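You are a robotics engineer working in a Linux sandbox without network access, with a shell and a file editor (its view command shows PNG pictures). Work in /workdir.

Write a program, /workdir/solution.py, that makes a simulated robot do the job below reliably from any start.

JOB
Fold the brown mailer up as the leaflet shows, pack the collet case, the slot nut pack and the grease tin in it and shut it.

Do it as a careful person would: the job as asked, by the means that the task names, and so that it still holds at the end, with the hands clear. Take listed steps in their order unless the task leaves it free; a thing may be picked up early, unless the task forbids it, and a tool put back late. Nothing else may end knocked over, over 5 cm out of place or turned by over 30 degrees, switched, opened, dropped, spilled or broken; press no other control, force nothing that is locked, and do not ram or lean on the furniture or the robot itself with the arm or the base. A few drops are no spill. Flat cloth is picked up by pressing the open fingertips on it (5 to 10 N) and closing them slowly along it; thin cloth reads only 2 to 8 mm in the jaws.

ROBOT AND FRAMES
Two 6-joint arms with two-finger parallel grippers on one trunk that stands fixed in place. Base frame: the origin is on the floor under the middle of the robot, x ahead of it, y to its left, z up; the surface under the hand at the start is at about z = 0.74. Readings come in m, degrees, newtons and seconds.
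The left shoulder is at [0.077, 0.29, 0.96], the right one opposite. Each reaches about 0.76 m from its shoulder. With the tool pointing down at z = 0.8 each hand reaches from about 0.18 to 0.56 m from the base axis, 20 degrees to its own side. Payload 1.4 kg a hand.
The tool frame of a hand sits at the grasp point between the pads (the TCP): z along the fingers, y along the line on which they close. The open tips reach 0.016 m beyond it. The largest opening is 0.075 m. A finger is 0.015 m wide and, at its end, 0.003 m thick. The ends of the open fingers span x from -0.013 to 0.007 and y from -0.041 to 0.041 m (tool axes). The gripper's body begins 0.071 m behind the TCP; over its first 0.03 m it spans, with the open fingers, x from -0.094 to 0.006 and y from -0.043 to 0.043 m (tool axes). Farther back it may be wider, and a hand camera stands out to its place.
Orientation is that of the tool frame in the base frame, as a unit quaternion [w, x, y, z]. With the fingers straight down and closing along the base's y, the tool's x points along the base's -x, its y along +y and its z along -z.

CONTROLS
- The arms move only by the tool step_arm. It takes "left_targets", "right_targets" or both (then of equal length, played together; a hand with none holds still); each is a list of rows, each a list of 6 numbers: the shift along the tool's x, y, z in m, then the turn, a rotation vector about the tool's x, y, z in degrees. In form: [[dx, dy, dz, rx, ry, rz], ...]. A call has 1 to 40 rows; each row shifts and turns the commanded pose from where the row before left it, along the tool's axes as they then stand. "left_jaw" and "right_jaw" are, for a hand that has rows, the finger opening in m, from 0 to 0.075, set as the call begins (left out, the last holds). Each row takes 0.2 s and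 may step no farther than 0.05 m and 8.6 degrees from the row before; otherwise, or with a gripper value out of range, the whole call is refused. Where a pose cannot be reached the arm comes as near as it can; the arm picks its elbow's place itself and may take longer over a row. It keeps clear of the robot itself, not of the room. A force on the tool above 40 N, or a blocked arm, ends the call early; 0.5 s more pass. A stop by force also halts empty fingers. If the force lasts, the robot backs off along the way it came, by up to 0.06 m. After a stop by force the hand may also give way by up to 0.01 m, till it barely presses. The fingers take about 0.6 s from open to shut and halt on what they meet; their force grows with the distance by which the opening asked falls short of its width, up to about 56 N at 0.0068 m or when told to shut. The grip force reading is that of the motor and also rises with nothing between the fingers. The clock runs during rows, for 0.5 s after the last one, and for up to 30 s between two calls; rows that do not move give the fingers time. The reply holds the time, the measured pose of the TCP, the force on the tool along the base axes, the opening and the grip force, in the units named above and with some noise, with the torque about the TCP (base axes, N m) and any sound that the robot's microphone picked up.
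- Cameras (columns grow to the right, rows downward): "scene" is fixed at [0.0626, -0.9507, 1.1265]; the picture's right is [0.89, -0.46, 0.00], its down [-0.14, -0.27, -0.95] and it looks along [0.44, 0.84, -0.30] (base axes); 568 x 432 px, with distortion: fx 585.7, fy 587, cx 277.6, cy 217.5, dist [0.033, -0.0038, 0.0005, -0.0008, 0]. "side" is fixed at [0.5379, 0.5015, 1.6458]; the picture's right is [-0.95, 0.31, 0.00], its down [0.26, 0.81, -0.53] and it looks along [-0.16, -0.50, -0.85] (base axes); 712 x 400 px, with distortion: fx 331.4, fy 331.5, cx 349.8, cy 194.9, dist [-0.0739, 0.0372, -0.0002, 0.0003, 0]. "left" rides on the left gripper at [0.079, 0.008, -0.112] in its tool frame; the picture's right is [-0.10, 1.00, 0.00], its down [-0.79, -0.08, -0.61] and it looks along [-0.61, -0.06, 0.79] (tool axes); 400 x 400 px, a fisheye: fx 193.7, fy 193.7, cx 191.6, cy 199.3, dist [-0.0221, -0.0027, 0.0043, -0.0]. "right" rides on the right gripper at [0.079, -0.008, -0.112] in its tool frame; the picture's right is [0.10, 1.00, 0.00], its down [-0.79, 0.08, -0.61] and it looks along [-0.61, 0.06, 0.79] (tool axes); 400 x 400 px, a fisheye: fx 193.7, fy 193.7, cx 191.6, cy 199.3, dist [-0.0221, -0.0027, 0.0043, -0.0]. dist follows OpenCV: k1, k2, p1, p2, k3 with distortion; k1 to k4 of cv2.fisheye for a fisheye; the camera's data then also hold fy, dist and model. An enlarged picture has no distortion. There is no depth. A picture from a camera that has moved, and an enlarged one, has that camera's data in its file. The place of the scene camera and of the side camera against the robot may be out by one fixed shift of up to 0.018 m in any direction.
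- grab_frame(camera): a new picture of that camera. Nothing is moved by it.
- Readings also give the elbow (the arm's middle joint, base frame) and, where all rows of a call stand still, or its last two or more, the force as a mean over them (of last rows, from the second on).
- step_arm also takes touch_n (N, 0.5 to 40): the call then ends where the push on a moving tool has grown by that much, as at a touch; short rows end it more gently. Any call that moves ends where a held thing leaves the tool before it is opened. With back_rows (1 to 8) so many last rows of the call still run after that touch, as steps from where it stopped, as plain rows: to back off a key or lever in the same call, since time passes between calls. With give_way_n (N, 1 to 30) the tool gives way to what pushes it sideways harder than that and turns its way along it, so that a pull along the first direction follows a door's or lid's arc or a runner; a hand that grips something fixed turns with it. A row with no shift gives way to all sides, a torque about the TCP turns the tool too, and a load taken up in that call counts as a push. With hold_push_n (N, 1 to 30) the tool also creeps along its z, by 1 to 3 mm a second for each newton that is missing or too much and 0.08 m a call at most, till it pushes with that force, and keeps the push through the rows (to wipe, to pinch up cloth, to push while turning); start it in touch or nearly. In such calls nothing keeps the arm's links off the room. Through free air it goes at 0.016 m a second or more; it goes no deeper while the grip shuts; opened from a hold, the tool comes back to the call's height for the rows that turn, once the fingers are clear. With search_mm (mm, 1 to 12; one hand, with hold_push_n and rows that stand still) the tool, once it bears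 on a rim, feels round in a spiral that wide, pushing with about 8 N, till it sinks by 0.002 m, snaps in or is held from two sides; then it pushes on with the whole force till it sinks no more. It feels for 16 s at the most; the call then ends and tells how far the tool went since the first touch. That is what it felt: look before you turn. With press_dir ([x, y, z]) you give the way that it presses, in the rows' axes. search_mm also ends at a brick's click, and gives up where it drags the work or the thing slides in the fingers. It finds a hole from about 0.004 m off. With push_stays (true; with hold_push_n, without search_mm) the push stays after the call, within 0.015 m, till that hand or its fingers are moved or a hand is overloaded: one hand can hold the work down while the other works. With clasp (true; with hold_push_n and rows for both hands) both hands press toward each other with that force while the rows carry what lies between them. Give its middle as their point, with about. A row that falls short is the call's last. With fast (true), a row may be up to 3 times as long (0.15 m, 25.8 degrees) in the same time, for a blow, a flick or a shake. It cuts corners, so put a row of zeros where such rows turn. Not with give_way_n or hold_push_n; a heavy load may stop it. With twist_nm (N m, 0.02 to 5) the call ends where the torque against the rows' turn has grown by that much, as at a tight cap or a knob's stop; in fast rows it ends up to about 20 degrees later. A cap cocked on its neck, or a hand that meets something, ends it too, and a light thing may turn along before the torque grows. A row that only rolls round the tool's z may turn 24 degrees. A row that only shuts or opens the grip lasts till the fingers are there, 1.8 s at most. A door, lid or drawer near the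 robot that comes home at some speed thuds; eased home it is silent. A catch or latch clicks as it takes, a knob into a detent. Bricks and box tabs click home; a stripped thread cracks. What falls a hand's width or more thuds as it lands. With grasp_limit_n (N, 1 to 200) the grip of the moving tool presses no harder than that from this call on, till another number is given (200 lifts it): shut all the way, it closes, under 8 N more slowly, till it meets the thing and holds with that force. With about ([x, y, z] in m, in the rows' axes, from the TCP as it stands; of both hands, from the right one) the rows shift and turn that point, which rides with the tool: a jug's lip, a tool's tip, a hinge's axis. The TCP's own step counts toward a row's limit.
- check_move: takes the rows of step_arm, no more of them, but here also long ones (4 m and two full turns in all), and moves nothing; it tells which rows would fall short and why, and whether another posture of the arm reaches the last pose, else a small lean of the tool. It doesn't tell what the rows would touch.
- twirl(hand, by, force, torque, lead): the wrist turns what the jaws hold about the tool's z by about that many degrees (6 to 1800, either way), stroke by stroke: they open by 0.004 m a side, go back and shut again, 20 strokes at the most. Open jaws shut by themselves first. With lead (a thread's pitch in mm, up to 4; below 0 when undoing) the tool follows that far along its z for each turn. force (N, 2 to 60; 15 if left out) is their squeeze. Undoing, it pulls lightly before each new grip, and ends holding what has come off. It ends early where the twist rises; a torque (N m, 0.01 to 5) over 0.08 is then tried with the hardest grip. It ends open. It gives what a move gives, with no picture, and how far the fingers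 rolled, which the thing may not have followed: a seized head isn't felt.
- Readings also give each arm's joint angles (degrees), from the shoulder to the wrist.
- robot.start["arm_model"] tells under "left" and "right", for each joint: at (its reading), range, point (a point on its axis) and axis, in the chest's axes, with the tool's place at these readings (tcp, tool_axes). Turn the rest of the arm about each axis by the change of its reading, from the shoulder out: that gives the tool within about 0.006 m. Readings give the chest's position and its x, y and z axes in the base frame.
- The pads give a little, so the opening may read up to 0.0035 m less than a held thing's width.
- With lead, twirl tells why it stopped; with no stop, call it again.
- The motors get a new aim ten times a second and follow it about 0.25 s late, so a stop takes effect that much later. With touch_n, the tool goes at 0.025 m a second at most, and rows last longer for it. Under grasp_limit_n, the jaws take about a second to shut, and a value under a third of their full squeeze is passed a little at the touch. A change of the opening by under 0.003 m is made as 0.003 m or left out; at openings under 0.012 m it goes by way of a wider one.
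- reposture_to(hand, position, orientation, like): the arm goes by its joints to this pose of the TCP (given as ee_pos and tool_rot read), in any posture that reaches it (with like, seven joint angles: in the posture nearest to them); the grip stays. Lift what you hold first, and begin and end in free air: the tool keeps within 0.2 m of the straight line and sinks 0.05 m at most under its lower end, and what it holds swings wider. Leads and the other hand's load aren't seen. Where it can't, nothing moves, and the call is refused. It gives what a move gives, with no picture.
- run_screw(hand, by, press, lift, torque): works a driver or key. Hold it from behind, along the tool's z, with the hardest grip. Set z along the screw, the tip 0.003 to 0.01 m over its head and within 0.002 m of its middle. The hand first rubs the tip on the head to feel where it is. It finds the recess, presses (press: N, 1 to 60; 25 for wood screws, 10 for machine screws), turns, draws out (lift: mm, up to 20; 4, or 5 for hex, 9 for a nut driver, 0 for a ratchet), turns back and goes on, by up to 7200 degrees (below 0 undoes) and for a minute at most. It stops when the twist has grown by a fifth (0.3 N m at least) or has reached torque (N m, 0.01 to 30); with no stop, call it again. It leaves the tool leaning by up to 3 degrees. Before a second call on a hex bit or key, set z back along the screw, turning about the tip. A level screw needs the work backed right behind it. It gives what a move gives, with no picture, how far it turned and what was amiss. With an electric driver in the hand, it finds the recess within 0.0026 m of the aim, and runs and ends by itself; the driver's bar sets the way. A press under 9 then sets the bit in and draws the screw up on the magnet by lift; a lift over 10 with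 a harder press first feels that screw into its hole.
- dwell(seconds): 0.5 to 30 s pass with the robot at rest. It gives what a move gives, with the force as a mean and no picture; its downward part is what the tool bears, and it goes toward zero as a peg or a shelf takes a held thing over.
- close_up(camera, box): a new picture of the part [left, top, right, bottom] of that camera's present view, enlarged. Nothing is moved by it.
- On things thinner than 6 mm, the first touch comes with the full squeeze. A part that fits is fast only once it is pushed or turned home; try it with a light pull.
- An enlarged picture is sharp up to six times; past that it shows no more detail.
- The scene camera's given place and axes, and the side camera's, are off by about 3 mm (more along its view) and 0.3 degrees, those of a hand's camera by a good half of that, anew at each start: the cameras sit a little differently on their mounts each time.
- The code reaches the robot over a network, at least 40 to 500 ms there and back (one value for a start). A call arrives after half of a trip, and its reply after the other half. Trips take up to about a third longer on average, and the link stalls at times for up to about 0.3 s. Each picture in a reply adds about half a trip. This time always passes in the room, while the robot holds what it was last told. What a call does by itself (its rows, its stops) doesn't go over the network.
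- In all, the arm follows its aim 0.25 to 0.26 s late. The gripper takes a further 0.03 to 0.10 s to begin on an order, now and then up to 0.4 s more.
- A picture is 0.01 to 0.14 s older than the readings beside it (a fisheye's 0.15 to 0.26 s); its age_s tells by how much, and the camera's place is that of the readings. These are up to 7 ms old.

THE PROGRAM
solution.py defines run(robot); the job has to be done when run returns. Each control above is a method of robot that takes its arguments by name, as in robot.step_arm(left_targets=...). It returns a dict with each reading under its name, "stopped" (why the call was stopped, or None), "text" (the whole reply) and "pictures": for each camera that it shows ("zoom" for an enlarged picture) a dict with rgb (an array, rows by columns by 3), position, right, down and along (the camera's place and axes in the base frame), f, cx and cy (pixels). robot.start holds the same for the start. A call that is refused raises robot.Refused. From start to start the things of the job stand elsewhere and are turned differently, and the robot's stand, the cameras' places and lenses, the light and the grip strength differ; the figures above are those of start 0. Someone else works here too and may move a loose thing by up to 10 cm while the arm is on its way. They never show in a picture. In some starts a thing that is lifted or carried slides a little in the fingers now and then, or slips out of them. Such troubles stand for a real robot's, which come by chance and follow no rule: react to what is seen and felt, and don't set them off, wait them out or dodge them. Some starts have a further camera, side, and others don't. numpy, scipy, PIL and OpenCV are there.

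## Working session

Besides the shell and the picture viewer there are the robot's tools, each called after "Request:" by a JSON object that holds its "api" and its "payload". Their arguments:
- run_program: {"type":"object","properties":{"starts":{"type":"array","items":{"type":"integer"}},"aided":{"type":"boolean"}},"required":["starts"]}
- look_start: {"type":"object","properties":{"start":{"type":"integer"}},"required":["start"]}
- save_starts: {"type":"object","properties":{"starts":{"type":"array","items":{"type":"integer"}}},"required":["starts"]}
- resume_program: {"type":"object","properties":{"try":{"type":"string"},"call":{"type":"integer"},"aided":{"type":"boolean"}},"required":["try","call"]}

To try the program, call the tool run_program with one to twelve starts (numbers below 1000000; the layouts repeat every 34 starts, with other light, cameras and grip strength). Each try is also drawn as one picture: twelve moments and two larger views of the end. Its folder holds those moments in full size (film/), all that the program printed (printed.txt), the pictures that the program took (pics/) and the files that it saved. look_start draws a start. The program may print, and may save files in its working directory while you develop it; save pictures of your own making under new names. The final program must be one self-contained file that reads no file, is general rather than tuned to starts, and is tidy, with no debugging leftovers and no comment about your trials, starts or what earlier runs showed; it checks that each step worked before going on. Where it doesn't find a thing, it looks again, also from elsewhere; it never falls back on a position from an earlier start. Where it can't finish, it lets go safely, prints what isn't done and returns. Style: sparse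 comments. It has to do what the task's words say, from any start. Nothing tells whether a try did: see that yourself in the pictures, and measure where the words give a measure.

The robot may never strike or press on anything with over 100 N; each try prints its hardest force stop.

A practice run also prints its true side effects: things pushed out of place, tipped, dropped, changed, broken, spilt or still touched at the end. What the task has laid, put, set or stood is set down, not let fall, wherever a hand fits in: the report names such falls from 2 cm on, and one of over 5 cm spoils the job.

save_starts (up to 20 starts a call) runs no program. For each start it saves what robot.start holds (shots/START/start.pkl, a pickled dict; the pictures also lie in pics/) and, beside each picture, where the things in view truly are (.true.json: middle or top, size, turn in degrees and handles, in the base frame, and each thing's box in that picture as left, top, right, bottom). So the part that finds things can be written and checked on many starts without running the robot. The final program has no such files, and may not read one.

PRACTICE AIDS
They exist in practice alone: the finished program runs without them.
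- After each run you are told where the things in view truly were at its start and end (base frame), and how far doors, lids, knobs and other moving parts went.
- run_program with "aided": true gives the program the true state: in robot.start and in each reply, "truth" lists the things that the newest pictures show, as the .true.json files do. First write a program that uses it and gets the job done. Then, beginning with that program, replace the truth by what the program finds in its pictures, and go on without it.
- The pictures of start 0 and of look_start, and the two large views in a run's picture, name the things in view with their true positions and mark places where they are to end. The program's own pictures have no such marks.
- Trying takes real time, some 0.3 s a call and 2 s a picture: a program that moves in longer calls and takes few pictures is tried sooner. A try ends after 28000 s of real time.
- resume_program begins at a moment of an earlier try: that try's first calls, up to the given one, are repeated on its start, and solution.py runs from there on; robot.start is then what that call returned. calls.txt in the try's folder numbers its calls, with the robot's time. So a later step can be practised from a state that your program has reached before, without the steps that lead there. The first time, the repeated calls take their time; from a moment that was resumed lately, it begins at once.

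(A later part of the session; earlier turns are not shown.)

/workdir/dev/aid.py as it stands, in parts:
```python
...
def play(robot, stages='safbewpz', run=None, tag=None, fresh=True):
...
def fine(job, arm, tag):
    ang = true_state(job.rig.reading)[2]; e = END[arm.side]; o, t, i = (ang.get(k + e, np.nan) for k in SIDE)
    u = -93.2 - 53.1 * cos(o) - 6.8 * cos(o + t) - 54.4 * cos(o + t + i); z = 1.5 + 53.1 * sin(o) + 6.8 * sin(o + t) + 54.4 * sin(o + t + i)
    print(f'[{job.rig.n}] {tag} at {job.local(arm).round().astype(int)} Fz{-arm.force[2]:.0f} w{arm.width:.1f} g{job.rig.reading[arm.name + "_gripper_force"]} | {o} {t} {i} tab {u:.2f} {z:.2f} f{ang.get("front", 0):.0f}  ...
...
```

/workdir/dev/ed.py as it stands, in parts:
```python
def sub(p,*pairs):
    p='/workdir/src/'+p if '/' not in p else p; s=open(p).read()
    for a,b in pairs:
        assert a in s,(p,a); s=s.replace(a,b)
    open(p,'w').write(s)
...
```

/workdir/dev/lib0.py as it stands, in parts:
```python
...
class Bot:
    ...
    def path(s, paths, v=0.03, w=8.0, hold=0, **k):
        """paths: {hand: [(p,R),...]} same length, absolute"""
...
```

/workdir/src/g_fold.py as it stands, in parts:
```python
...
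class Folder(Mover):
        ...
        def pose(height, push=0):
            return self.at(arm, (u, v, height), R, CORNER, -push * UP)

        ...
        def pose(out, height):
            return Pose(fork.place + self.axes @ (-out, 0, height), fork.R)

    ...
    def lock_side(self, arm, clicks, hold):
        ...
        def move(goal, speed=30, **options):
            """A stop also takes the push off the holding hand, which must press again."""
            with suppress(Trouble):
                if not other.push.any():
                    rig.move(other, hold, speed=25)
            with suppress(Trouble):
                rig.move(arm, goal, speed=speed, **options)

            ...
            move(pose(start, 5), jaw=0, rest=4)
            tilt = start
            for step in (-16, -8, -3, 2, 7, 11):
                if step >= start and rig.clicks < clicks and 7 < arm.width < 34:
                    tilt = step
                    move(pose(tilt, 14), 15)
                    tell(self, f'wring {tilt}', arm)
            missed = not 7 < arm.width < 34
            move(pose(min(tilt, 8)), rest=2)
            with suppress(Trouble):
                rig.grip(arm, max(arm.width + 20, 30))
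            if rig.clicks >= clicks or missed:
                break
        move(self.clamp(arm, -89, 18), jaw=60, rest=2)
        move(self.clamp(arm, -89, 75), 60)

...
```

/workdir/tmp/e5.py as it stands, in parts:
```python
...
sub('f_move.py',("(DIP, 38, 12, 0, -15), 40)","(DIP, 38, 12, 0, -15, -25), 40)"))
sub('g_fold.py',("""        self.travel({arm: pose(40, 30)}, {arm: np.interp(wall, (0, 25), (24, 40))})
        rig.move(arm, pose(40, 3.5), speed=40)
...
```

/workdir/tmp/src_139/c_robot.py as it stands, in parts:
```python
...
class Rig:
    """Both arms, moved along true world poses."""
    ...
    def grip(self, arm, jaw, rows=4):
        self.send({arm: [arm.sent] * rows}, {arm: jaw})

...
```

```bash
cd /workdir && for r in 142_start226 143_start226 144_start226 146_start212; do echo == $r; ls runs/$r | tr '\n' ' '; echo; grep -E "\(90|\] out|seen|wring 11|click|sprung" runs/$r/log.txt | cut -c1-170 | head -24; done
```

```text
== 142_start226
calls.txt film film.png log.txt pics printed.txt solution.py 
[212] seen [367.3 107.2 -84.3] err [-3.7  7.2  0.2] feR=85/78 beR=79/83
[221] seen [368.6 104.4 -90.5] err [-4.4  6.4  0.5] beR=79/83
[243] (90, 20, 10, 20, 36, 20, 1.5, 28, 0) at [-77  -3  88] F [ 1  0 -1] w19.9 | 373,98 y-90.9 t0 feR=89 beR=89 outerR=89
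[244] (90, 38, 17, 8, 38, 20, 3, 24, 0) at [-69  -3  77] F [ 2  0 -2] w19.8 | 373,98 y-90.9 t0 feR=92 beR=94 outerR=91 topR=42 innerR=15
[245] (90, 66, 17, -6, 38, 20, 4.5, 25, 1.4) at [-61  -4  61] F [ 2 -1 -4] w19.7 | 373,98 y-90.9 t0 beR=98 topR=63 innerR=26
[246] (90, 84, 12, -6, 38, 20, 10, 26, 2) at [-61  -5  56] F [ 2  1 -9] w19.9 | 373,98 y-90.9 t0 beR=100 topR=69 innerR=28
[247] (90, 92, 6, -6, 38, 20, 17, 26, 3) at [-61  -6  54] F [  0   0 -18] w20.0 | 373,98 y-90.9 t0 back=78 feR=94 beR=101 topR=73 innerR=24
[248] (90, 80, 22, -6, 38, 20, 3, 26, 1.8) at [-61  -3  57] F [ 3  2 -7] w20.0 | 373,98 y-90.9 t0 
[249] (90, 80, 24, -6, 38, 40, 3, 26, 1.8) at [-52  -3  56] F [-2  0 -3] w40.0 | 373,98 y-90.9 t0 feR=89 beR=97 outerR=89 topR=74
[250] (90, 80, 28, 0, 38, 60, 3, 28, 1.8) at [-48  -2  53] F [-1 -1 -1] w60.0 | 373,98 y-90.9 t0 beR=94 outerR=88 innerR=27
[251] (90, 86, 42, 0, 38, 60, 3.5, 34, 1.5) at [-55  -4  37] F [-2 -2 -3] w60.1 | 373,98 y-90.9 t0 beR=89 topR=70 innerR=56
[252] (90, 88, 58, 0, 36, 56, 3, 42, 1) at [-59  -4  21] F [ 1  1 -3] w56.2 | 373,98 y-90.9 t0 topR=67 innerR=78
[261] wring 11 at [-92  -1  16] F [ 10   5 -14] w12.4 | 372,98 y-91.0 t0 topR=78 innerR=103
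  [270] text: heard: click, click
[270] wring 11 at [-92   1  18] F [  9   4 -16] w12.1 | 372,98 y-91.0 t0 topR=80 innerR=101
== 143_start226
calls.txt film film.png log.txt pics printed.txt solution.py 
[212] seen [367.3 107.2 -84.3] err [-3.7  7.2  0.2] feR=85/78 beR=79/83
[221] seen [367.  105.1 -90.4] err [-4.   7.1  0.3] beR=79/83
[246] (90, 38, 17, 8, 38, 20, 3, 24, 0) at [-67  -4  77] F [ 2  1 -2] w19.8 | 371,98 y-90.7 t0 back=76 feR=91 beR=93 outerR=91 topR=42 innerR=17
[252] (90, 80, 28, 0, 38, 60, 3, 28, 1.8) at [-48  -3  53] F [-2  0 -1] w60.1 | 371,98 y-90.7 t0 back=79 feR=88 beR=88 outerR=85 topR=77 innerR=27
[254] (90, 88, 58, 0, 36, 56, 3, 42, 1) at [-60  -3  21] F [ 1  2 -2] w56.2 | 371,98 y-90.7 t0 outerR=88 topR=68 innerR=77
[263] wring 11 at [-92   0  17] F [ 11   3 -16] w12.2 | 371,98 y-91.0 t0 topR=79 innerR=102
  [272] text: heard: click, click
[272] wring 11 at [-92   2  19] F [ 10   2 -16] w12.1 | 371,98 y-91.2 t0 topR=80 innerR=100
[278] out | 371,98 y-91.2 t0 front=88 back=88 topR=73 innerR=106
[285] seen [367.5 103.1 -90.7] err [-3.5  5.1  0.5] outerR=90/94 topR=73/81 innerR=106/99
[310] (90, 38, 17, 8, 38, 20, 3, 24, 0) at [-71  -4  75] F [ 1  0 -3] w19.8 | 371,97 y-91.2 t0 feL=90 outerL=90 topL=36 innerL=21
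[325] out | 369,95 y-90.3 t0 feL=87 outerL=27 topL=62 innerL=11 topR=94 innerR=86
[335] seen [366.  101.2 -90.2] err [-3.   6.2  0.3] topL=58/2 innerL=11/68 topR=94/81 innerR=86/99
[346] (90, 38, 17, 8, 38, 20, 3, 24, 0) at [-67  -9  65] F [ 0  0 -2] w20.0 | 369,95 y-90.5 t0 beL=84 outerL=47 topL=96 innerL=16
[351] (90, 88, 58, 0, 36, 56, 3, 42, 1) at [-79 -13  14] F [ 2  2 -3] w56.5 | 370,95 y-90.5 t0 beL=80 outerL=-0 topL=115 innerL=18
[362] wring 11 at [-100   -6   12] F [ 2 -3 -8] w31.9 | 369,97 y-92.5 t0 beL=97
[372] out | 369,96 y-91.7 t0 feL=87 beL=80 outerL=11 topL=81 innerL=11
[382] seen [364.8 102.6 -91.5] err [-4.2  6.6  0.2] topL=81/58 innerL=11/36 topR=95/81 innerR=85/99
[401] (90, 38, 17, 8, 38, 20, 3, 24, 0) at [-68  -5  60] F [1 1 0] w20.2 | 369,96 y-91.8 t0 feL=89 beL=91 outerL=30 topL=109
[407] (90, 80, 28, 0, 38, 60, 3, 28, 1.8) at [-59 -14  43] F [ 0 -1  0] w60.0 | 368,96 y-91.7 t0 back=91 feL=87 beL=80 outerL=6 topL=89
[409] (90, 88, 58, 0, 36, 56, 3, 42, 1) at [-71 -12  15] F [ 0  2 -1] w56.0 | 368,96 y-91.7 t0 outerL=4 topL=77 innerL=11
[419] out | 368,98 y-92.4 t0 feL=87 beL=80 innerL=10
[425] seen [363.7 104.7 -92.1] err [-4.3  6.7  0.3] outerL=10/15 topL=76/18 innerL=10/69 topR=94/81 innerR=85/99
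[444] (90, 38, 17, 8, 38, 20, 3, 24, 0) at [-67 -15  52] F [ 0 -1  2] w20.0 | 368,98 y-92.4 t0 
== 144_start226
calls.txt film film.png log.txt pics printed.txt solution.py state_w.pkl 
[212] seen [367.5 106.8 -84.3] err [-3.5  6.8  0.2] feR=85/79 beR=79/84
[221] seen [369.4 104.4 -90.6] err [-3.6  6.4  0.4] beR=79/84
[243] (90, 38, 17, 8, 38, 20, 3, 24, 0) at [-69  -3  77] F [ 3  0 -2] w19.8 | 373,98 y-91.0 t0 back=76 feR=92 beR=94 outerR=91 topR=43 innerR=13
[245] (90, 88, 10, -6, 32, 20, 12, 26, 2) at [-62  -4  55] F [  2   0 -12] w19.9 | 373,98 y-91.0 t0 back=77 beR=100 topR=70 innerR=26
[247] (90, 80, 22, -6, 34, 20, 3, 26, 1.8) at [-61  -3  57] F [ 1  1 -5] w19.9 | 373,98 y-91.0 t0 topR=74 innerR=22
[248] (90, 80, 24, -6, 36, 40, 3, 24, 1.4) at [-54  -3  54] F [-2 -1 -3] w39.8 | 373,98 y-91.0 t0 feR=89 beR=98 outerR=89 innerR=26
[249] (90, 80, 28, 0, 38, 60, 3, 26, 1.4) at [-51  -4  53] F [-2 -1 -1] w60.0 | 373,98 y-91.0 t0 beR=95
[250] (90, 86, 42, 0, 38, 60, 3.5, 34, 1.5) at [-56  -3  36] F [-2 -1 -3] w60.0 | 373,98 y-91.0 t0 beR=89 outerR=87 topR=70 innerR=58
[251] (90, 88, 58, 0, 36, 56, 3, 42, 1) at [-60  -3  23] F [ 1  2 -2] w56.2 | 373,98 y-91.0 t0 back=79 topR=67 innerR=77
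[260] wring 11 at [-92  -1  18] F [ 11   4 -16] w12.1 | 373,98 y-91.0 t0 topR=77 innerR=103
  [269] text: heard: click, click
[269] wring 11 at [-92   0  18] F [ 10   3 -16] w12.0 | 373,97 y-91.2 t0 topR=80 innerR=101
[275] out | 373,97 y-91.2 t0 front=88 back=88 topR=72 innerR=107
[282] seen [369.9 103.1 -90.7] err [-3.1  6.1  0.5] outerR=90/93 topR=72/81 innerR=107/99
[307] (90, 38, 17, 8, 38, 20, 3, 24, 0) at [-71  -5  75] F [ 2  0 -2] w19.8 | 373,97 y-91.2 t0 feL=90 outerL=90 topL=40 innerL=18
[309] (90, 88, 10, -6, 32, 20, 12, 26, 2) at [-63 -10  50] F [ -1   1 -11] w20.0 | 373,97 y-91.2 t0 beL=89 outerL=88 topL=99 innerL=12
[311] (90, 80, 22, -6, 34, 20, 3, 26, 1.8) at [-62  -8  52] F [ 0  0 -4] w20.0 | 373,97 y-91.2 t0 innerL=10
[312] (90, 80, 24, -6, 36, 40, 3, 24, 1.4) at [-55  -7  53] F [-2  1 -3] w40.0 | 373,97 y-91.2 t0 feL=88 outerL=79 topL=93 innerL=13
[313] (90, 80, 28, 0, 38, 60, 3, 26, 1.4) at [-52  -7  51] F [-2 -1  0] w60.2 | 373,97 y-91.2 t0 outerL=80 topL=91 innerL=17
[314] (90, 86, 42, 0, 38, 60, 3.5, 34, 1.5) at [-57  -7  35] F [-1  1 -3] w60.1 | 373,97 y-91.2 t0 outerL=83 topL=68 innerL=61
[315] (90, 88, 58, 0, 36, 56, 3, 42, 1) at [-58  -2  21] F [-1  1 -1] w56.3 | 373,97 y-91.2 t0 outerL=87 topL=78 innerL=64
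[324] wring 11 at [-87  -2  17] F [ 11   7 -24] w22.8 | 373,97 y-91.2 t0 topL=90 innerL=70
  [328] text: heard: click, click
[334] out | 373,98 y-91.2 t0 front=89 back=89 feL=90 beL=90 topL=83 innerL=96 topR=86 innerR=93
== 146_start212
calls.txt film film.png log.txt pics printed.txt solution.py state_e.pkl 
[216] seen [380.2  57.5 -89.9] err [ 4.2 -2.5 -0.4] 
[228] seen [372.3 134.5 -89.6] err [ 4.3 -3.5 -0.1] 
[237] out | 368,138 y-89.4 t0 beL=79
[243] out | 368,138 y-89.4 t0 feL=90
[248] seen [372.6 134.8 -89.7] err [ 3.6 -3.2 -0.6] feL=90/81
[257] out | 369,138 y-89.5 t0 beR=78
[262] out | 369,138 y-89.5 t0 feR=85
[267] seen [372.7 135.4 -89.6] err [ 3.7 -2.6 -0.3] tuck=0/-3 feL=90/81 beR=78/70
[274] seen [372.7 134.5 -86.2] err [ 3.7 -3.5 -0.2] feL=90/81 beR=78/70
[283] seen [369.5 134.2 -89.4] err [ 3.5 -2.8 -0.4] feL=90/80 beR=78/70
[292] out | 366,137 y-89.2 t0 front=82 beR=79
[297] seen [369.7 133.2 -89.5] err [ 3.7 -3.8 -0.4] feL=90/81 beR=79/70
[304] seen [368.7 133.9 -86.5] err [ 3.7 -2.1 -0.2] beR=79/70 outerR=1/4
[330] (90, 38, 17, 8, 38, 20, 3, 24, 0) at [-70  -3  75] F [ 2  1 -3] w19.7 | 365,137 y-86.2 t0 front=82 back=78 feR=94 beR=93 outerR=91 topR=42 innerR=13
[332] (90, 88, 10, -6, 32, 20, 12, 26, 2) at [-63  -3  54] F [  1   1 -12] w19.7 | 365,137 y-86.2 t0 beR=99 topR=73 innerR=23
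[334] (90, 64, 17, -6, 34, 20, 2, 26, 1.8) at [-56  -3  60] F [-1 -2 -1] w19.9 | 365,137 y-86.2 t0 back=81 feR=91 beR=96 innerR=15
[335] (90, 64, 17, -6, 36, 40, 2, 23, 1.6) at [-50  -4  63] F [-1 -1 -1] w39.9 | 365,137 y-86.2 t0 feR=89 beR=89 outerR=88
[336] (90, 72, 20, 0, 38, 60, 3, 22, 1.6) at [-52  -5  58] F [-2 -1  0] w59.8 | 365,137 y-86.2 t0 feR=88 beR=87 outerR=80 topR=83 innerR=18
[337] (90, 86, 42, 0, 38, 60, 3.5, 34, 1.5) at [-49  -3  39] F [ 0  1 -3] w60.0 | 365,137 y-86.1 t0 feR=89 beR=97 outerR=87 topR=65 innerR=54
[338] (90, 88, 58, 0, 36, 56, 3, 42, 1) at [-58  -3  19] F [-1  0 -1] w56.1 | 365,137 y-86.2 t0 back=82 beR=89 topR=79 innerR=66
  [347] text: heard: click, click
[355] out | 368,139 y-86.1 t0 front=88 back=88 topR=80
[366] seen [371.9 137.  -86.6] err [ 3.9 -2.  -0.5] topL=0/-3
[388] (90, 38, 17, 8, 38, 20, 3, 24, 0) at [-72  -3  76] F [ 3  0 -3] w19.7 | 368,139 y-86.3 t0 beL=90 outerL=90 topL=33 innerL=25
```

```bash
cd /workdir && cat dev/lock3.py; python3 dev/lock3.py 138 | cut -c1-250; python3 dev/lock3.py 139 | cut -c1-250
```

```text
import sys,glob,re
for run in sys.argv[1:]:
  for f in sorted(glob.glob(f'/workdir/runs/{run}_*/log.txt'), key=lambda f:int(re.search(r'start(\d+)',f)[1])):
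    L=open(f).read().split('\n'); out=''; st={}; side='R'; mx=0; n=0
    for l in L:
        if '|' in l:
            for k,v in re.findall(r'(\w+)=(-?\d+)(?![/\d])',l.split('|')[1]): st[k]=int(v)
        g=lambda k: st.get(k+side)
        if 'straddle' in l: side='R'; mx=n=0
        if 'wall held' in l: side='L'; mx=n=0
        if '(90, 80, 20' in l: out+=f" |{side} F{st.get('front')}B{st.get('back')} u{re.search(r'at .( *-?\d+)',l)[1]} {g('top')}/{g('inner')}"
        if '(90, 88, 58' in l: out+=f" {g('top')}/{g('inner')}"
        if 'wring' in l: mx=max(mx,g('inner')); n+=1
        if ' out |' in l and n: out+=f" n{n} mx{mx} -> F{st.get('front')}B{st.get('back')} {g('top')}/{g('inner')}"; n=0
        if l.startswith('== saved w'): out+=f" = {st.get('topR')} {st.get('topL')}"
    print(f.split('/')[3][9:], out)
170  |R F84B80 u-63 79/23 76/69 n6 mx110 -> F88B88 73/106 |L F88B88 u-66 79/27 92/53 n6 mx100 -> F88B88 80/100 = 73 80
173  |R F83B78 u-59 77/23 70/76 n6 mx110 -> F88B88 72/107 |L F88B88 u-68 84/25 87/62 n6 mx103 -> F88B88 78/101 = 72 78
174  |R F83B76 u-62 70/36 62/82 n27 mx115 -> F88B88 74/106 |L F88B88 u-65 92/15 98/47 n11 mx110 -> F88B88 79/100 = 74 79
178  |R F83B76 u-60 73/27 62/81 n11 mx113 -> F88B88 72/106 |L F88B88 u-65 89/17 98/46 n6 mx68 -> F88B88 83/96 = 72 83
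179  |R F82B77 u-65 66/27 64/78 n11 mx112 -> F88B88 75/104 |L F88B88 u-67 93/14 86/59 n11 mx109 -> F88B88 79/100 = 75 79
180  |R F82B79 u-63 75/21 72/72 n29 mx110 -> F88B88 80/100 |L F88B88 u-67 92/14 90/57 n5 mx99 -> F88B88 82/97 = 80 82
181  |R F82B78 u-62 75/29 68/80 n11 mx110 -> F88B88 74/104 |L F88B88 u-65 90/14 94/51 n6 mx99 -> F88B88 81/99 = 74 81
182  |R F84B77 u-62 72/30 63/81 n16 mx115 -> F88B88 74/105 |L F88B88 u-64 90/18 98/49 n6 mx69 -> F88B88 85/94 = 74 85
183  |R F82B78 u-63 79/20 72/76 n10 mx110 -> F88B88 78/101 |L F88B88 u-66 87/22 85/63 n8 mx108 -> F88B88 82/99 = 78 82
184  |R F83B78 u-63 77/25 72/72 n11 mx110 -> F88B88 74/105 |L F88B88 u-68 92/14 98/49 n6 mx100 -> F88B88 80/100 = 74 80
185  |R F83B78 u-63 79/20 73/72 n11 mx110 -> F88B88 74/105 |L F88B88 u-67 84/21 98/48 n11 mx108 -> F88B88 80/99 = 74 80
186  |R F83B78 u-60 76/25 68/77 n11 mx110 -> F88B88 72/106 |L F88B88 u-66 90/16 98/49 n11 mx110 -> F88B88 80/99 = 72 80
205  |R F83B78 u-64 71/24 64/81 n11 mx113 -> F88B88 72/106 |L F88B88 u-67 90/16 98/49 n11 mx108 -> F88B88 78/101 = 72 78
206  |R F83B75 u-62 69/33 57/84 n22 mx118 -> F85B85 71/108 |L F85B85 u-67 90/14 96/51 n11 mx109 -> F85B85 78/101 = 71 78
208  |R F82B78 u-63 78/21 71/74 n22 mx110 -> F88B88 74/105 |L F88B88 u-65 92/14 98/48 n6 mx106 -> F88B88 81/99 = 74 81
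209  |R F83B78 u-61 77/23 72/74 n11 mx111 -> F88B88 73/106 |L F88B88 u-67 90/17 93/54 n6 mx106 -> F88B88 80/99 = 73 80
210  |R F83B77 u-62 76/25 68/77 n11 mx110 -> F88B88 74/104 |L F88B88 u-66 92/13 98/50 n6 mx69 -> F88B88 82/97 = 74 82
211  |R F83B80 u-62 75/29 70/74 n11 mx110 -> F88B88 72/107 |L F88B88 u-67 92/15 96/48 n6 mx70 -> F88B88 83/96 = 72 83
212 
226  |R F83B76 u-59 71/30 61/81 n22 mx117 -> F85B85 71/108 |L F85B85 u-66 89/14 96/47 n11 mx108 -> F88B87 76/103 = 44 76
227  |R F83B77 u-65 68/33 66/78 n32 mx116 -> F88B88 75/104 |L F88B88 u-67 90/10 98/48 n11 mx108 -> F88B88 79/100 = 75 79
229  |R F83B77 u-60 75/23 67/78 n10 mx110 -> F88B88 78/100 |L F88B88 u-67 91/10 84/57 n11 mx107 -> F88B88 78/100 = 78 78
232  |R F83B80 u-62 78/23 73/73 n11 mx110 -> F88B88 74/105 |L F88B88 u-66 92/15 98/47 n6 mx109 -> F88B88 82/98 = 74 82
235  |R F84B78 u-61 76/24 70/76 n11 mx110 -> F88B88 73/106 |L F88B88 u-68 91/17 88/63 n11 mx108 -> F88B88 78/101 = 73 78
```

```bash
cd /workdir && cat > dev/x1.py <<'E'
def run(robot):
    c0 = Rig.call; n = [0]
    def c(self, control, **k):
        r = c0(self, control, **k)
        if control == 'step_arm' and (self.clicks or 'click' in r['text']):
            job = JOB[0]; fine(job, job.right, 'rel'); n[0] += 1
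            if n[0] > 7: raise SystemExit
        return r
    Rig.call = c
    play(robot, 'w', '139_start226', 'e')
E
dev/b.sh dev/x1.py; sed -n 1,227p src/c_robot.py
```

```text
ok


# ---------------------------------------------------------------- the arms
BACKLASH = A([.16, .04, 0, .03, .08, .03])
SAG = A([0, .04, .085, .34, .3, 0]) * 9.8e-3
BENCH = A([380, 0, 0.])
TIP = A([0, 0, 16.])
CAMERA = A([81, 8, -122])
NO_FORCE = np.zeros(3)


def true_pose(side, q, way, fix):
    """Where the tool is at joint readings q; fix holds the offsets of the joints and of the base."""
    p, R, points, axes = forward(side, q)
    weight = np.zeros(6)
    for centre, kg, last in (((points[1] + points[2]) / 2, 1.5, 2), ((points[2] + points[3]) / 2, 1., 3),
                             (points[4], .8, 4), (p - R @ [30, 0, 90], .6, 6)):
        lever = centre - points[:last]
        weight[:last] += kg * (axes[:last, 1] * lever[:, 0] - axes[:last, 0] * lever[:, 1])
    p, R = forward(side, q + fix[:6] + SAG * weight - BACKLASH * way)[:2]
    tilt = rot(fix[9:12])
    return BENCH + tilt @ (p - BENCH) + fix[6:9], tilt @ R


class Arm:
    """One arm: its calibration, its joint friction and the pose last commanded."""

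    def __init__(self, name, side, reading):
        self.name, self.side = name, side
        self.fix = np.zeros(18)
        self.lag = {1: A([.22, .55, .55, .3, .55, .43]), -1: A([.22, 1.05, .3, .65, .38, .5])}
        self.way = np.zeros(6)
        self.read(reading)
        (p, R), picture = self.shown, reading['pictures'][name]
        self.mount = R.T @ (A(picture['position']) * 1000 - TABLE - p), R.T @ np.c_[picture['right'], picture['down'], picture['along']]
        self.jaw, self.adrift, self.gentle, self.balance = self.width, False, False, None
        self.reset()

    def read(self, reading):
        w, x, y, z = reading[self.name + '_tool_rot']
        self.shown = A(reading[self.name + '_ee_pos']) * 1000 - TABLE, Rotation.from_quat([x, y, z, w]).as_matrix()
        self.q = inverse(self.side, *self.shown)
        self.width, self.squeeze = reading[self.name + '_width'] * 1000, reading[self.name + '_gripper_force']
        self.force = A(reading.get(self.name + '_mean force', reading[self.name + '_wrist_force']))

    def reset(self):
        self.sent, self.goal, self.trim = self.shown, self.q, np.zeros(6)
        self.push = NO_FORCE

    def pose(self, q=None):
        return true_pose(self.side, self.q if q is None else q, self.way, self.fix)

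    def point(self, at=TIP):
        p, R = self.pose()
        return p + R @ at

    def solve(self, p, R):
        """Joint readings at which the tool truly has this pose."""
        pa, Ra = p, R
        for _ in range(3):
            q = inverse(self.side, pa, Ra)
            pt, Rt = self.pose(q)
            pa, Ra = pa + p - pt, R @ Rt.T @ Ra
        return inverse(self.side, pa, Ra)

    def row(self, q, at=TIP, push=NO_FORCE):
        """Command that brings the joints to q against their friction, while the tool point pushes."""
        step = q - self.goal
        turned = (abs(step) > .06) & (np.sign(step) != self.way)
        self.way = np.where(turned, np.sign(step), self.way)
        self.trim = np.where(turned, 0, self.trim)
        self.goal, self.push = q, push
        p, R, points, axes = forward(self.side, q)
        load = np.cross(axes, p + R @ at - points) @ push / STIFFNESS
        lead = np.where(self.way > 0, self.lag[1], self.lag[-1]) * self.way
        p, R = forward(self.side, np.clip(q + load + lead + self.trim, LOW - 1, HIGH + 1))[:2]
        # The robot refuses to send its camera within 37 mm of the mounting plate; a small deficit is made up ahead.
        x, _, z = p + R @ (CAMERA * (1, self.side, 1))
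        off = max(abs(z - 130) - 35, 0)
        return p + (np.clip(150 + np.sqrt(37 ** 2 - off ** 2) - x, 0, 12) if off < 37 else 0, 0, 0), R

    def learn_lag(self):
        """After a move through free air, see how far each joint trails its command."""
        behind = (inverse(self.side, *self.sent) - self.q) * self.way
        for way, lag in self.lag.items():
            lag += np.where(self.way == way, np.clip(behind - lag, -.6, .6) * .25, 0)


class Pose:
    """The tool point `at` (tool axes) at `place` with orientation R, pushing with `push` newtons."""

    def __init__(self, place, R, at=TIP, push=NO_FORCE):
        self.place, self.R, self.at, self.push = A(place, float), R, A(at, float), A(push, float)

    def tool(self):
        return self.place - self.R @ self.at, self.R


class Rig:
    """Both arms, moved along true world poses."""

    def __init__(self, robot):
        self.robot = robot
        self.left, self.right = Arm('left', LEFT, robot.start), Arm('right', RIGHT, robot.start)
        self.arms = self.left, self.right
        self.reading = robot.start
        self.clicks = 0

    def call(self, control, **arguments):
        try:
            reply = getattr(self.robot, control)(**arguments)
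        except self.robot.Refused as refusal:
            raise Trouble(f'{control} was refused: {refusal}') from None
        if 'left_ee_pos' in reply:
            self.reading = reply
            self.clicks += sum(line.count('click') for line in reply['text'].split('\n') if 'heard' in line)
            for arm in self.arms:
                arm.read(reply)
        return reply

    def send(self, poses, jaws=None, squeeze=None):
        """Play lists of commanded poses, one list for each arm; `squeeze` limits the grip until the jaws are next set."""
        poses, options = {arm: list(seq) for arm, seq in poses.items()}, {}
        count = max(map(len, poses.values()))
        rows, path = {arm: [] for arm in poses}, {arm: [arm.sent] for arm in poses}
        for i in range(count):
            steps = {arm: (path[arm][-1], seq[min(i, len(seq) - 1)]) for arm, seq in poses.items()}
            n = max(1 + int(max(np.linalg.norm(p - p0) / 48, np.linalg.norm(rotvec(R0.T @ R)) / 8.3))
                    for (p0, R0), (p, R) in steps.values())
            for arm, ((p0, R0), (p, R)) in steps.items():
                turn = rotvec(R0.T @ R) / n
                for k in range(1, n + 1):
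                    rows[arm].append(np.r_[path[arm][-1][1].T @ (p - p0) / n / 1000, turn].tolist())
                    path[arm].append((p0 + (p - p0) * k / n, R0 @ rot(turn * k)))
        for arm, jaw in (jaws or {}).items():
            arm.jaw = float(np.clip(jaw, 0, 75))
            options[arm.name + '_jaw'] = arm.jaw / 1000
            if arm.gentle or squeeze:
                options['grasp_limit_n'], arm.gentle = squeeze or 200, bool(squeeze)
        for first in range(0, max(map(len, rows.values())), 40):
            targets = {arm.name + '_targets': seq[first:first + 40] for arm, seq in rows.items()}
            reply = self.call('step_arm', **targets, **options)
            short = re.search(r'out of reach.*?row (\d+)', reply['text'])
            if reply['stopped'] or short:
                for arm in self.arms if reply['stopped'] else poses:
                    arm.reset()
                    arm.adrift = True
                    if not reply['stopped']:
                        arm.sent = path[arm][first + int(short[1]) - 1]
                raise Trouble(reply['stopped'] or 'a pose is out of reach')
        for arm in poses:
            arm.sent = path[arm][-1]
        for arm in poses:
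            if np.linalg.norm(arm.pose(arm.goal)[0] - arm.pose()[0]) > 25 + 6 * np.linalg.norm(arm.push):
                arm.adrift = True
                if np.linalg.norm(arm.force) < 3:
                    arm.reset()
                raise Trouble(f'the {arm.name} hand is not where it was sent')

    def lines(self, paths, speed=100, jaws=None, rest=1, squeeze=None):
        """Straight lines through each arm's waypoints, in step, at `speed` mm a second."""
        rows = {arm: [] for arm in paths}
        last = {arm: (*arm.pose(arm.goal), arm.push) for arm in paths}
        for goals in zip(*paths.values()):
            legs, n = {}, 1
            for arm, goal in zip(paths, goals):
                p0, R0, push0 = last[arm]
                start, turn = p0 + R0 @ goal.at, rotvec(R0.T @ goal.R)
                legs[arm], last[arm] = (goal, start, R0, turn, push0), (*goal.tool(), goal.push)
                n = max(n, 1 + int(max(np.linalg.norm(goal.place - start) / (speed * .2),
                                       np.linalg.norm(turn) / min(6, 2 + speed / 25),
                                       np.linalg.norm(goal.push - push0) / (.8 + .25 * np.linalg.norm(push0)))))
            for arm, (goal, start, R0, turn, push0) in legs.items():
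                for s in np.arange(1, n + 1) / n:
                    R = R0 @ rot(turn * s)
                    q = arm.solve(start + (goal.place - start) * s - R @ goal.at, R)
                    if leeway(q) < -11:
                        raise Trouble(f'the {arm.name} arm cannot reach')
                    rows[arm].append(arm.row(in_range(arm.side, q, goal.at), goal.at, push0 + (goal.push - push0) * s))
        self.send({arm: seq + seq[-1:] * rest for arm, seq in rows.items()}, jaws, squeeze)

    def move(self, arm, *waypoints, jaw=None, **options):
        self.lines({arm: waypoints}, jaws=None if jaw is None else {arm: jaw}, **options)

    def swing(self, goals, jaws=None, rest=1):
        """Joint-wise move through free air to one pose for each arm."""
        def rows(arm):
            q0, (p, R) = arm.goal, goals[arm].tool()
            q1 = arm.solve(p, R)
            n = 1 + int(max(abs(q1 - q0).max() / 7, np.linalg.norm(p - arm.pose(q0)[0]) / 35))
            way = [arm.row(q0 + (q1 - q0) * s) for s in np.arange(1, n + 1) / n]
            return way + way[-1:] * rest

        self.send({arm: rows(arm) for arm in goals}, jaws)
        for arm in goals:
            if arm.adrift and np.linalg.norm(arm.force) < 15:
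                self.resync(arm)
                self.send({arm: rows(arm)})

    def resync(self, arm):
        """After a stop the robot's command is only roughly known: set it outright, in free air."""
        p, R = arm.shown
        x, y, z, w = Rotation.from_matrix(R).as_quat()
        with suppress(Trouble):
            reply = self.call('reposture_to', hand=arm.name, position=((p + TABLE + UP * 8) / 1000).tolist(),
                              orientation=[w, x, y, z], like=np.insert(arm.q, 2, 0).tolist())
            arm.reset()
            if not reply['stopped']:
                arm.sent, arm.adrift = (p + UP * 8, R), False

    def settle(self, arm, within=1.):
        """Take out what joint friction has left of the error, in free air."""
        for _ in range(3):
            goal = arm.goal
            error = goal - arm.q
            if np.linalg.norm(arm.pose(goal)[0] - arm.pose()[0]) < within or abs(error).max() > 3:
                return
            short = np.sign(error) == arm.way
            arm.trim = arm.trim + np.where(short, error, 0)
            arm.goal = np.where(short | (abs(error) < .12), goal, arm.q)
            self.send({arm: [arm.row(goal)] * 2})

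    def grip(self, arm, jaw, rows=4):
        self.send({arm: [arm.sent] * rows}, {arm: jaw})

    def wait(self, seconds):
        self.call('dwell', seconds=seconds)
```

Request:
{"api": "resume_program", "payload": {"try": "139_start226", "call": 205, "aided": true}}

```text
start 226: the program ran to its end; ended at 633 s after 70 calls; force stops 0; side effects: none; picture: runs/148_start226/film.png
truly, at the start (base frame, m): brown mailer middle [0.352, 0.064, 0.741], turned -93.0 degrees; collet case middle [0.297, -0.332, 0.75], turned 36.0 degrees; brown mailer inside top [0.356, 0.064, 0.743], turned -93.0 degrees; slot nut pack middle [0.28, -0.158, 0.751], turned -6.0 degrees; grease tin middle [0.47, 0.343, 0.749], turned 100.0 degrees; brown mailer right inner wall middle [0.344, -0.115, 0.741], turned to 0.0 degrees (shut 90.0, open 0.0); brown mailer right wall top middle [0.345, -0.085, 0.741], turned to 0.0 degrees (shut 90.0, open 0.0); brown mailer right outer wall middle [0.347, -0.056, 0.741], turned to -0.0 degrees (shut 90.0, open 0.0); brown mailer right back ear middle [0.426, -0.053, 0.741], turned to 0.0 degrees (shut 90.0, open 0.0); leaflet middle [0.52, -0.313, 0.873], turned -111.0 degrees; brown mailer right front ear middle [0.268, -0.046, 0.741], turned to -0.0 degrees (shut 90.0, open 0.0); brown mailer left front ear middle [0.278, 0.181, 0.741], turned to -0.0 degrees (shut 90.0, open 0.0); brown mailer right lid wing middle [0.508, -0.044, 0.741], turned to 0.0 degrees (shut 90.0, open 0.0); brown mailer left outer wall middle [0.357, 0.184, 0.741], turned to -0.0 degrees (shut 90.0, open 0.0); brown mailer left wall top middle [0.359, 0.214, 0.741], turned to 0.0 degrees (shut 90.0, open 0.0); brown mailer front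 wall middle [0.272, 0.068, 0.741], turned to 0.0 degrees (shut 90.0, open 0.0)
truly, at the end (base frame, m): brown mailer middle [0.373, 0.098, 0.741], turned -91.0 degrees; collet case middle [0.297, -0.332, 0.75], turned 36.0 degrees; brown mailer inside top [0.377, 0.098, 0.743], turned -91.0 degrees; slot nut pack middle [0.262, -0.214, 0.751], turned 70.0 degrees; grease tin middle [0.526, 0.382, 0.749], turned 100.0 degrees; brown mailer right inner wall middle [0.371, -0.002, 0.798], turned to 64.4 degrees (shut 90.0, open 0.0); brown mailer right wall top middle [0.37, -0.027, 0.787], turned to 44.8 degrees (shut 90.0, open 0.0); brown mailer right front ear middle [0.337, 0.007, 0.769], turned to 84.9 degrees (shut 90.0, open 0.0); brown mailer right outer wall middle [0.371, -0.012, 0.763], turned to 52.2 degrees (shut 90.0, open 0.0); brown mailer right back ear middle [0.407, 0.003, 0.771], turned to 79.0 degrees (shut 90.0, open 0.0); brown mailer right lid wing middle [0.444, -0.005, 0.846], turned to 1.0 degrees (shut 90.0, open 0.0); brown mailer left lid wing middle [0.447, 0.198, 0.846], turned to 4.2 degrees (shut 90.0, open 0.0); brown mailer front wall middle [0.316, 0.099, 0.768], turned to 83.4 degrees (shut 90.0, open 0.0); brown mailer left front ear middle [0.341, 0.19, 0.769], turned to 86.6 degrees (shut 90.0, open 0.0); brown mailer lid middle [0.446, 0.097, 0.845], turned to 0.5 degrees (shut 90.0, open 0.0); brown mailer back wall middle [0.432, 0.097, 0.768], turned to 78.9 degrees (shut 90.0, open 0.0)
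truly, parts that move: brown mailer right inner wall turns from 90 (shut) to 0 (open) degrees: 0 at the start, 0 to 110.5 on the way, 64.4 at the end; brown mailer right wall top turns from 90 (shut) to 0 (open) degrees: 0 at the start, 0 to 79.9 on the way, 44.8 at the end; brown mailer right outer wall turns from 90 (shut) to 0 (open) degrees: -0 at the start, -0 to 90.7 on the way, 52.2 at the end; brown mailer right back ear turns from 90 (shut) to 0 (open) degrees: 0 at the start, 0 to 100.6 on the way, 79 at the end; brown mailer right front ear turns from 90 (shut) to 0 (open) degrees: -0 at the start, -0 to 91.9 on the way, 84.9 at the end; brown mailer left front ear turns from 90 (shut) to 0 (open) degrees: -0 at the start, -0 to 86.8 on the way, 86.6 at the end; brown mailer right lid wing turns from 90 (shut) to 0 (open) degrees: 0 at the start, 0 to 1.2 on the way, 1 at the end; brown mailer left outer wall turns from 90 (shut) to 0 (open) degrees: -0 at the start, -0.3 to 3.1 on the way, -0 at the end
[274] out | 373,98 y-91.0 t0 back=79 feR=85 beR=79 outerR=52 topR=45 innerR=64
[275] rel at [-87   2  75] Fz0 w60.5 g0.0 | 52.2 44.8 64.4 tab -73.36 67.56 f83 b79
too many stops
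```

```bash
cd /workdir && tail -28 runs/148_start226/log.txt | cut -c1-170
```

```text
[245] (90, 88, 10, -6, 32, 20, 12, 26, 2) at [-61  -5  55] F [  1   1 -12] w19.0 | 373,99 y-90.9 t0 back=78 beR=100 topR=73
[246] (90, 80, 22, -6, 34, 20, 3, 26, 2.5) at [-60  -4  57] F [ 1  0 -3] w19.0 | 373,99 y-90.9 t0 innerR=23
[247] (90, 80, 24, -6, 36, 40, 3, 26, 2.5) at [-49  -3  56] F [-2  0 -2] w39.8 | 373,99 y-90.9 t0 
[248] (90, 80, 28, 0, 38, 60, 3, 28, 2) at [-45  -4  53] F [-2 -1 -2] w59.9 | 373,99 y-90.9 t0 feR=89 beR=94 outerR=88 topR=75 innerR=25
[249] (90, 86, 42, 0, 38, 60, 3.5, 34, 1.5) at [-52  -4  37] F [-1  1 -2] w60.0 | 373,99 y-90.9 t0 beR=89 outerR=87 topR=71 innerR=52
[250] (90, 88, 58, 0, 36, 56, 3, 42, 1) at [-60  -5  24] F [-1  2 -3] w56.2 | 373,99 y-90.9 t0 outerR=88 topR=68 innerR=75
[254] wring -16 at [-91  -1  18] F [ -5  -1 -15] w15.2 | 373,98 y-90.9 t0 back=81 outerR=89 innerR=104
[255] wring -8 at [-92  -1  17] F [ -2   0 -14] w11.0 | 373,98 y-90.9 t0 topR=70 innerR=106
[256] wring -3 at [-92  -1  17] F [  0   1 -13] w8.6 | 373,98 y-90.9 t0 innerR=110
[257] wring 2 at [-91  -2  17] F [  3   2 -14] w8.6 | 373,98 y-90.9 t0 beR=90 outerR=90 topR=71
[258] wring 7 at [-91  -2  17] F [  9   4 -14] w9.8 | 373,98 y-90.9 t0 back=83 topR=75 innerR=106
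[259] wring 11 at [-92  -2  17] F [ 11   4 -15] w12.1 | 373,98 y-90.9 t0 topR=78 innerR=102
[264] wring -8 at [-91   1  20] F [ -6  -5 -10] w11.0 | 373,98 y-90.9 t0 topR=70 innerR=108
[265] wring -3 at [-91   1  20] F [ -1  -1 -14] w8.6 | 372,98 y-91.0 t0 innerR=110
[266] wring 2 at [-92   1  20] F [  5   1 -14] w8.6 | 372,98 y-91.0 t0 topR=72 innerR=108
[267] wring 7 at [-91   1  20] F [  8   3 -15] w10.0 | 372,98 y-91.0 t0 topR=76 innerR=104
  [268] text: heard: click, click
[268] rel at [-92   1  19] Fz-16 w12.1 g51.8 | 90.5 79.9 100.5 tab -86.89 1.34 f83 b83
[268] wring 11 at [-92   1  19] F [  9   4 -16] w12.1 | 372,98 y-91.0 t0 topR=80 innerR=100
[269] rel at [-89   3  28] Fz-5 w9.6 g52.2 | 90.5 72.4 107.8 tab -86.90 2.20 f83 b83
[270] rel at [-89   3  29] Fz-1 w30.5 g0.6 | 88.1 61.8 97.8 tab -68.44 7.65 f85 b85
[271] rel at [-83   4  21] Fz0 w60.5 g0.3 | 77.5 50.0 72.9 tab -49.57 39.77 f84 b84
[272] rel at [-87   2  75] Fz1 w60.5 g0.0 | 52.2 44.8 64.4 tab -73.36 67.56 f83 b79
[273] rel at [-87   1  75] Fz0 w60.5 g0.0 | 52.2 44.8 64.4 tab -73.36 67.56 f83 b79
[274] rel at [-87   2  75] Fz1 w60.5 g0.0 | 52.2 44.8 64.4 tab -73.36 67.56 f83 b79
[274] out | 373,98 y-91.0 t0 back=79 feR=85 beR=79 outerR=52 topR=45 innerR=64
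[275] rel at [-87   2  75] Fz0 w60.5 g0.0 | 52.2 44.8 64.4 tab -73.36 67.56 f83 b79
too many stops
```

```bash
cd /workdir && python3 - <<'E'
import sys; sys.path.insert(0,'dev')
from ed import *
sub('g_fold.py', ("""            move(pose(min(tilt, 8)), rest=2)
            with suppress(Trouble):
                rig.grip(arm, max(arm.width + 20, 30))
""", """            move(pose(tilt, 8), rest=1)
            move(pose(tilt), jaw=max(arm.width + 20, 30), rest=3)
"""))
E
dev/b.sh dev/x1.py
```

```text
ok
```

Request:
{"api": "resume_program", "payload": {"try": "139_start226", "call": 205, "aided": true}}

```text
start 226: the program ran to its end; ended at 626 s after 67 calls; force stops 0; side effects: none; picture: runs/149_start226/film.png
truly, at the start (base frame, m): brown mailer middle [0.352, 0.064, 0.741], turned -93.0 degrees; collet case middle [0.297, -0.332, 0.75], turned 36.0 degrees; brown mailer inside top [0.356, 0.064, 0.743], turned -93.0 degrees; slot nut pack middle [0.28, -0.158, 0.751], turned -6.0 degrees; grease tin middle [0.47, 0.343, 0.749], turned 100.0 degrees; brown mailer right inner wall middle [0.344, -0.115, 0.741], turned to 0.0 degrees (shut 90.0, open 0.0); brown mailer right wall top middle [0.345, -0.085, 0.741], turned to 0.0 degrees (shut 90.0, open 0.0); brown mailer right outer wall middle [0.347, -0.056, 0.741], turned to -0.0 degrees (shut 90.0, open 0.0); brown mailer right back ear middle [0.426, -0.053, 0.741], turned to 0.0 degrees (shut 90.0, open 0.0); leaflet middle [0.52, -0.313, 0.873], turned -111.0 degrees; brown mailer right front ear middle [0.268, -0.046, 0.741], turned to -0.0 degrees (shut 90.0, open 0.0); brown mailer left front ear middle [0.278, 0.181, 0.741], turned to -0.0 degrees (shut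 90.0, open 0.0); brown mailer right lid wing middle [0.508, -0.044, 0.741], turned to 0.0 degrees (shut 90.0, open 0.0); brown mailer left outer wall middle [0.357, 0.184, 0.741], turned to -0.0 degrees (shut 90.0, open 0.0); brown mailer left wall top middle [0.359, 0.214, 0.741], turned to 0.0 degrees (shut 90.0, open 0.0); brown mailer front wall middle [0.272, 0.068, 0.741], turned to 0.0 degrees (shut 90.0, open 0.0)
truly, at the end (base frame, m): brown mailer middle [0.372, 0.097, 0.741], turned -91.0 degrees; collet case middle [0.297, -0.332, 0.75], turned 36.0 degrees; brown mailer inside top [0.376, 0.097, 0.743], turned -91.0 degrees; slot nut pack middle [0.262, -0.214, 0.751], turned 70.0 degrees; grease tin middle [0.526, 0.382, 0.749], turned 100.0 degrees; brown mailer right wall top middle [0.371, 0.007, 0.795], turned to 79.5 degrees (shut 90.0, open 0.0); brown mailer right inner wall middle [0.371, 0.01, 0.77], turned to 99.6 degrees (shut 90.0, open 0.0); brown mailer right outer wall middle [0.37, 0.003, 0.768], turned to 89.5 degrees (shut 90.0, open 0.0); brown mailer right front ear middle [0.339, 0.007, 0.768], turned to 89.5 degrees (shut 90.0, open 0.0); brown mailer right lid wing middle [0.428, -0.005, 0.848], turned to 1.0 degrees (shut 90.0, open 0.0); brown mailer right back ear middle [0.402, 0.006, 0.768], turned to 89.4 degrees (shut 90.0, open 0.0); brown mailer left lid wing middle [0.431, 0.197, 0.848], turned to 4.2 degrees (shut 90.0, open 0.0); brown mailer lid middle [0.43, 0.096, 0.847], turned to 0.5 degrees (shut 90.0, open 0.0); brown mailer front wall middle [0.317, 0.098, 0.768], turned to 87.7 degrees (shut 90.0, open 0.0); brown mailer left front ear middle [0.342, 0.189, 0.768], turned to 86.6 degrees (shut 90.0, open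 0.0); brown mailer back wall middle [0.427, 0.096, 0.768], turned to 87.6 degrees (shut 90.0, open 0.0)
truly, parts that move: brown mailer right inner wall turns from 90 (shut) to 0 (open) degrees: 0 at the start, 0 to 109.7 on the way, 99.6 at the end; brown mailer right wall top turns from 90 (shut) to 0 (open) degrees: 0 at the start, 0 to 80.9 on the way, 79.5 at the end; brown mailer right outer wall turns from 90 (shut) to 0 (open) degrees: -0 at the start, -0 to 90.7 on the way, 89.5 at the end; brown mailer right back ear turns from 90 (shut) to 0 (open) degrees: 0 at the start, 0 to 100.5 on the way, 89.4 at the end; brown mailer right front ear turns from 90 (shut) to 0 (open) degrees: -0 at the start, -0 to 91.9 on the way, 89.5 at the end; brown mailer left front ear turns from 90 (shut) to 0 (open) degrees: -0 at the start, -0 to 86.8 on the way, 86.6 at the end; brown mailer right lid wing turns from 90 (shut) to 0 (open) degrees: 0 at the start, 0 to 1.2 on the way, 1 at the end; brown mailer left outer wall turns from 90 (shut) to 0 (open) degrees: -0 at the start, -0.4 to 1 on the way, -0 at the end
[271] out | 372,97 y-91.2 t0 front=88 back=88 topR=80
[272] rel at [-89   3  75] Fz1 w59.8 g0.0 | 89.5 79.5 99.6 tab -85.66 1.51 f88 b88
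too many stops
```

```bash
cd /workdir && tail -28 runs/149_start226/log.txt | cut -c1-170
```

```text
[242] (90, 20, 10, 20, 36, 22, 1.5, 31, 0) at [-75  -3  90] F [ 1  1 -1] w21.8 | 373,98 y-90.9 t0 back=76 feR=89 beR=89 outerR=89 topR=29 innerR=10
[243] (90, 38, 17, 8, 38, 20, 3, 24, 0) at [-68  -4  77] F [ 1  0 -2] w18.8 | 373,98 y-90.9 t0 feR=91 beR=93 outerR=91 topR=42 innerR=15
[244] (90, 66, 17, -6, 36, 20, 4.5, 25, 1.4) at [-60  -4  62] F [ 3  0 -2] w18.7 | 373,98 y-90.9 t0 beR=98 topR=63 innerR=24
[245] (90, 88, 10, -6, 32, 20, 12, 26, 2) at [-61  -5  55] F [  0   0 -12] w19.0 | 373,98 y-90.9 t0 back=78 feR=90 beR=100 topR=72
[246] (90, 80, 22, -6, 34, 20, 3, 26, 2.5) at [-58  -3  57] F [ 1  1 -2] w18.8 | 373,98 y-90.9 t0 innerR=22
[247] (90, 80, 24, -6, 36, 40, 3, 26, 2.5) at [-48  -2  57] F [-2 -1 -3] w39.7 | 373,98 y-90.9 t0 beR=98
[248] (90, 80, 28, 0, 38, 60, 3, 28, 2) at [-45  -4  54] F [-1  0 -2] w59.8 | 373,98 y-90.9 t0 feR=89 beR=92 outerR=87 topR=75 innerR=27
[249] (90, 86, 42, 0, 38, 60, 3.5, 34, 1.5) at [-53  -4  37] F [-1 -1 -2] w59.8 | 373,98 y-90.9 t0 beR=88 topR=69 innerR=55
[250] (90, 88, 58, 0, 36, 56, 3, 42, 1) at [-60  -4  22] F [ 0  2 -2] w55.9 | 373,98 y-90.9 t0 outerR=88 topR=66 innerR=79
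[254] wring -16 at [-91  -1  18] F [ -4  -1 -15] w15.4 | 373,98 y-90.9 t0 back=80 outerR=89 innerR=105
[255] wring -8 at [-92   0  17] F [ -4  -1 -14] w10.3 | 373,98 y-90.9 t0 beR=90 topR=70 innerR=109
[256] wring -3 at [-93   0  17] F [  0   2 -13] w8.6 | 372,98 y-91.0 t0 
[257] wring 2 at [-91  -2  17] F [  3   2 -15] w8.6 | 373,98 y-90.9 t0 back=82 feR=90 outerR=90 topR=71
[258] wring 7 at [-91  -1  17] F [  9   4 -15] w9.8 | 373,98 y-90.9 t0 topR=74 innerR=106
[259] wring 11 at [-92  -1  17] F [ 11   4 -16] w12.4 | 373,98 y-90.9 t0 topR=78 innerR=103
[264] wring -8 at [-92  -1  18] F [ -7  -5 -10] w11.0 | 372,97 y-91.2 t0 
  [265] text: heard: click, click
[265] rel at [-92  -1  17] Fz-14 w8.8 g52.4 | 89.5 80.9 99.6 tab -86.96 1.33 f83 b83
[265] wring -3 at [-92  -1  17] F [  0   0 -14] w8.8 | 372,97 y-91.2 t0 topR=81 innerR=100
[266] rel at [-91   1  19] Fz-9 w8.8 g52.0 | 89.5 80.9 99.5 tab -86.86 1.33 f83 b83
[267] rel at [-91   1  16] Fz-0 w29.8 g0.0 | 89.5 79.5 99.6 tab -85.66 1.51 f88 b88
[268] rel at [-89   4  19] Fz-1 w59.8 g0.1 | 89.5 79.5 99.6 tab -85.66 1.51 f88 b88
[269] rel at [-89   3  75] Fz1 w59.8 g0.0 | 89.5 79.5 99.6 tab -85.66 1.51 f88 b88
[270] rel at [-89   3  75] Fz0 w59.8 g0.0 | 89.5 79.5 99.6 tab -85.66 1.51 f88 b88
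[271] rel at [-89   3  76] Fz2 w59.8 g0.1 | 89.5 79.5 99.6 tab -85.66 1.51 f88 b88
[271] out | 372,97 y-91.2 t0 front=88 back=88 topR=80
[272] rel at [-89   3  75] Fz1 w59.8 g0.0 | 89.5 79.5 99.6 tab -85.66 1.51 f88 b88
too many stops
```

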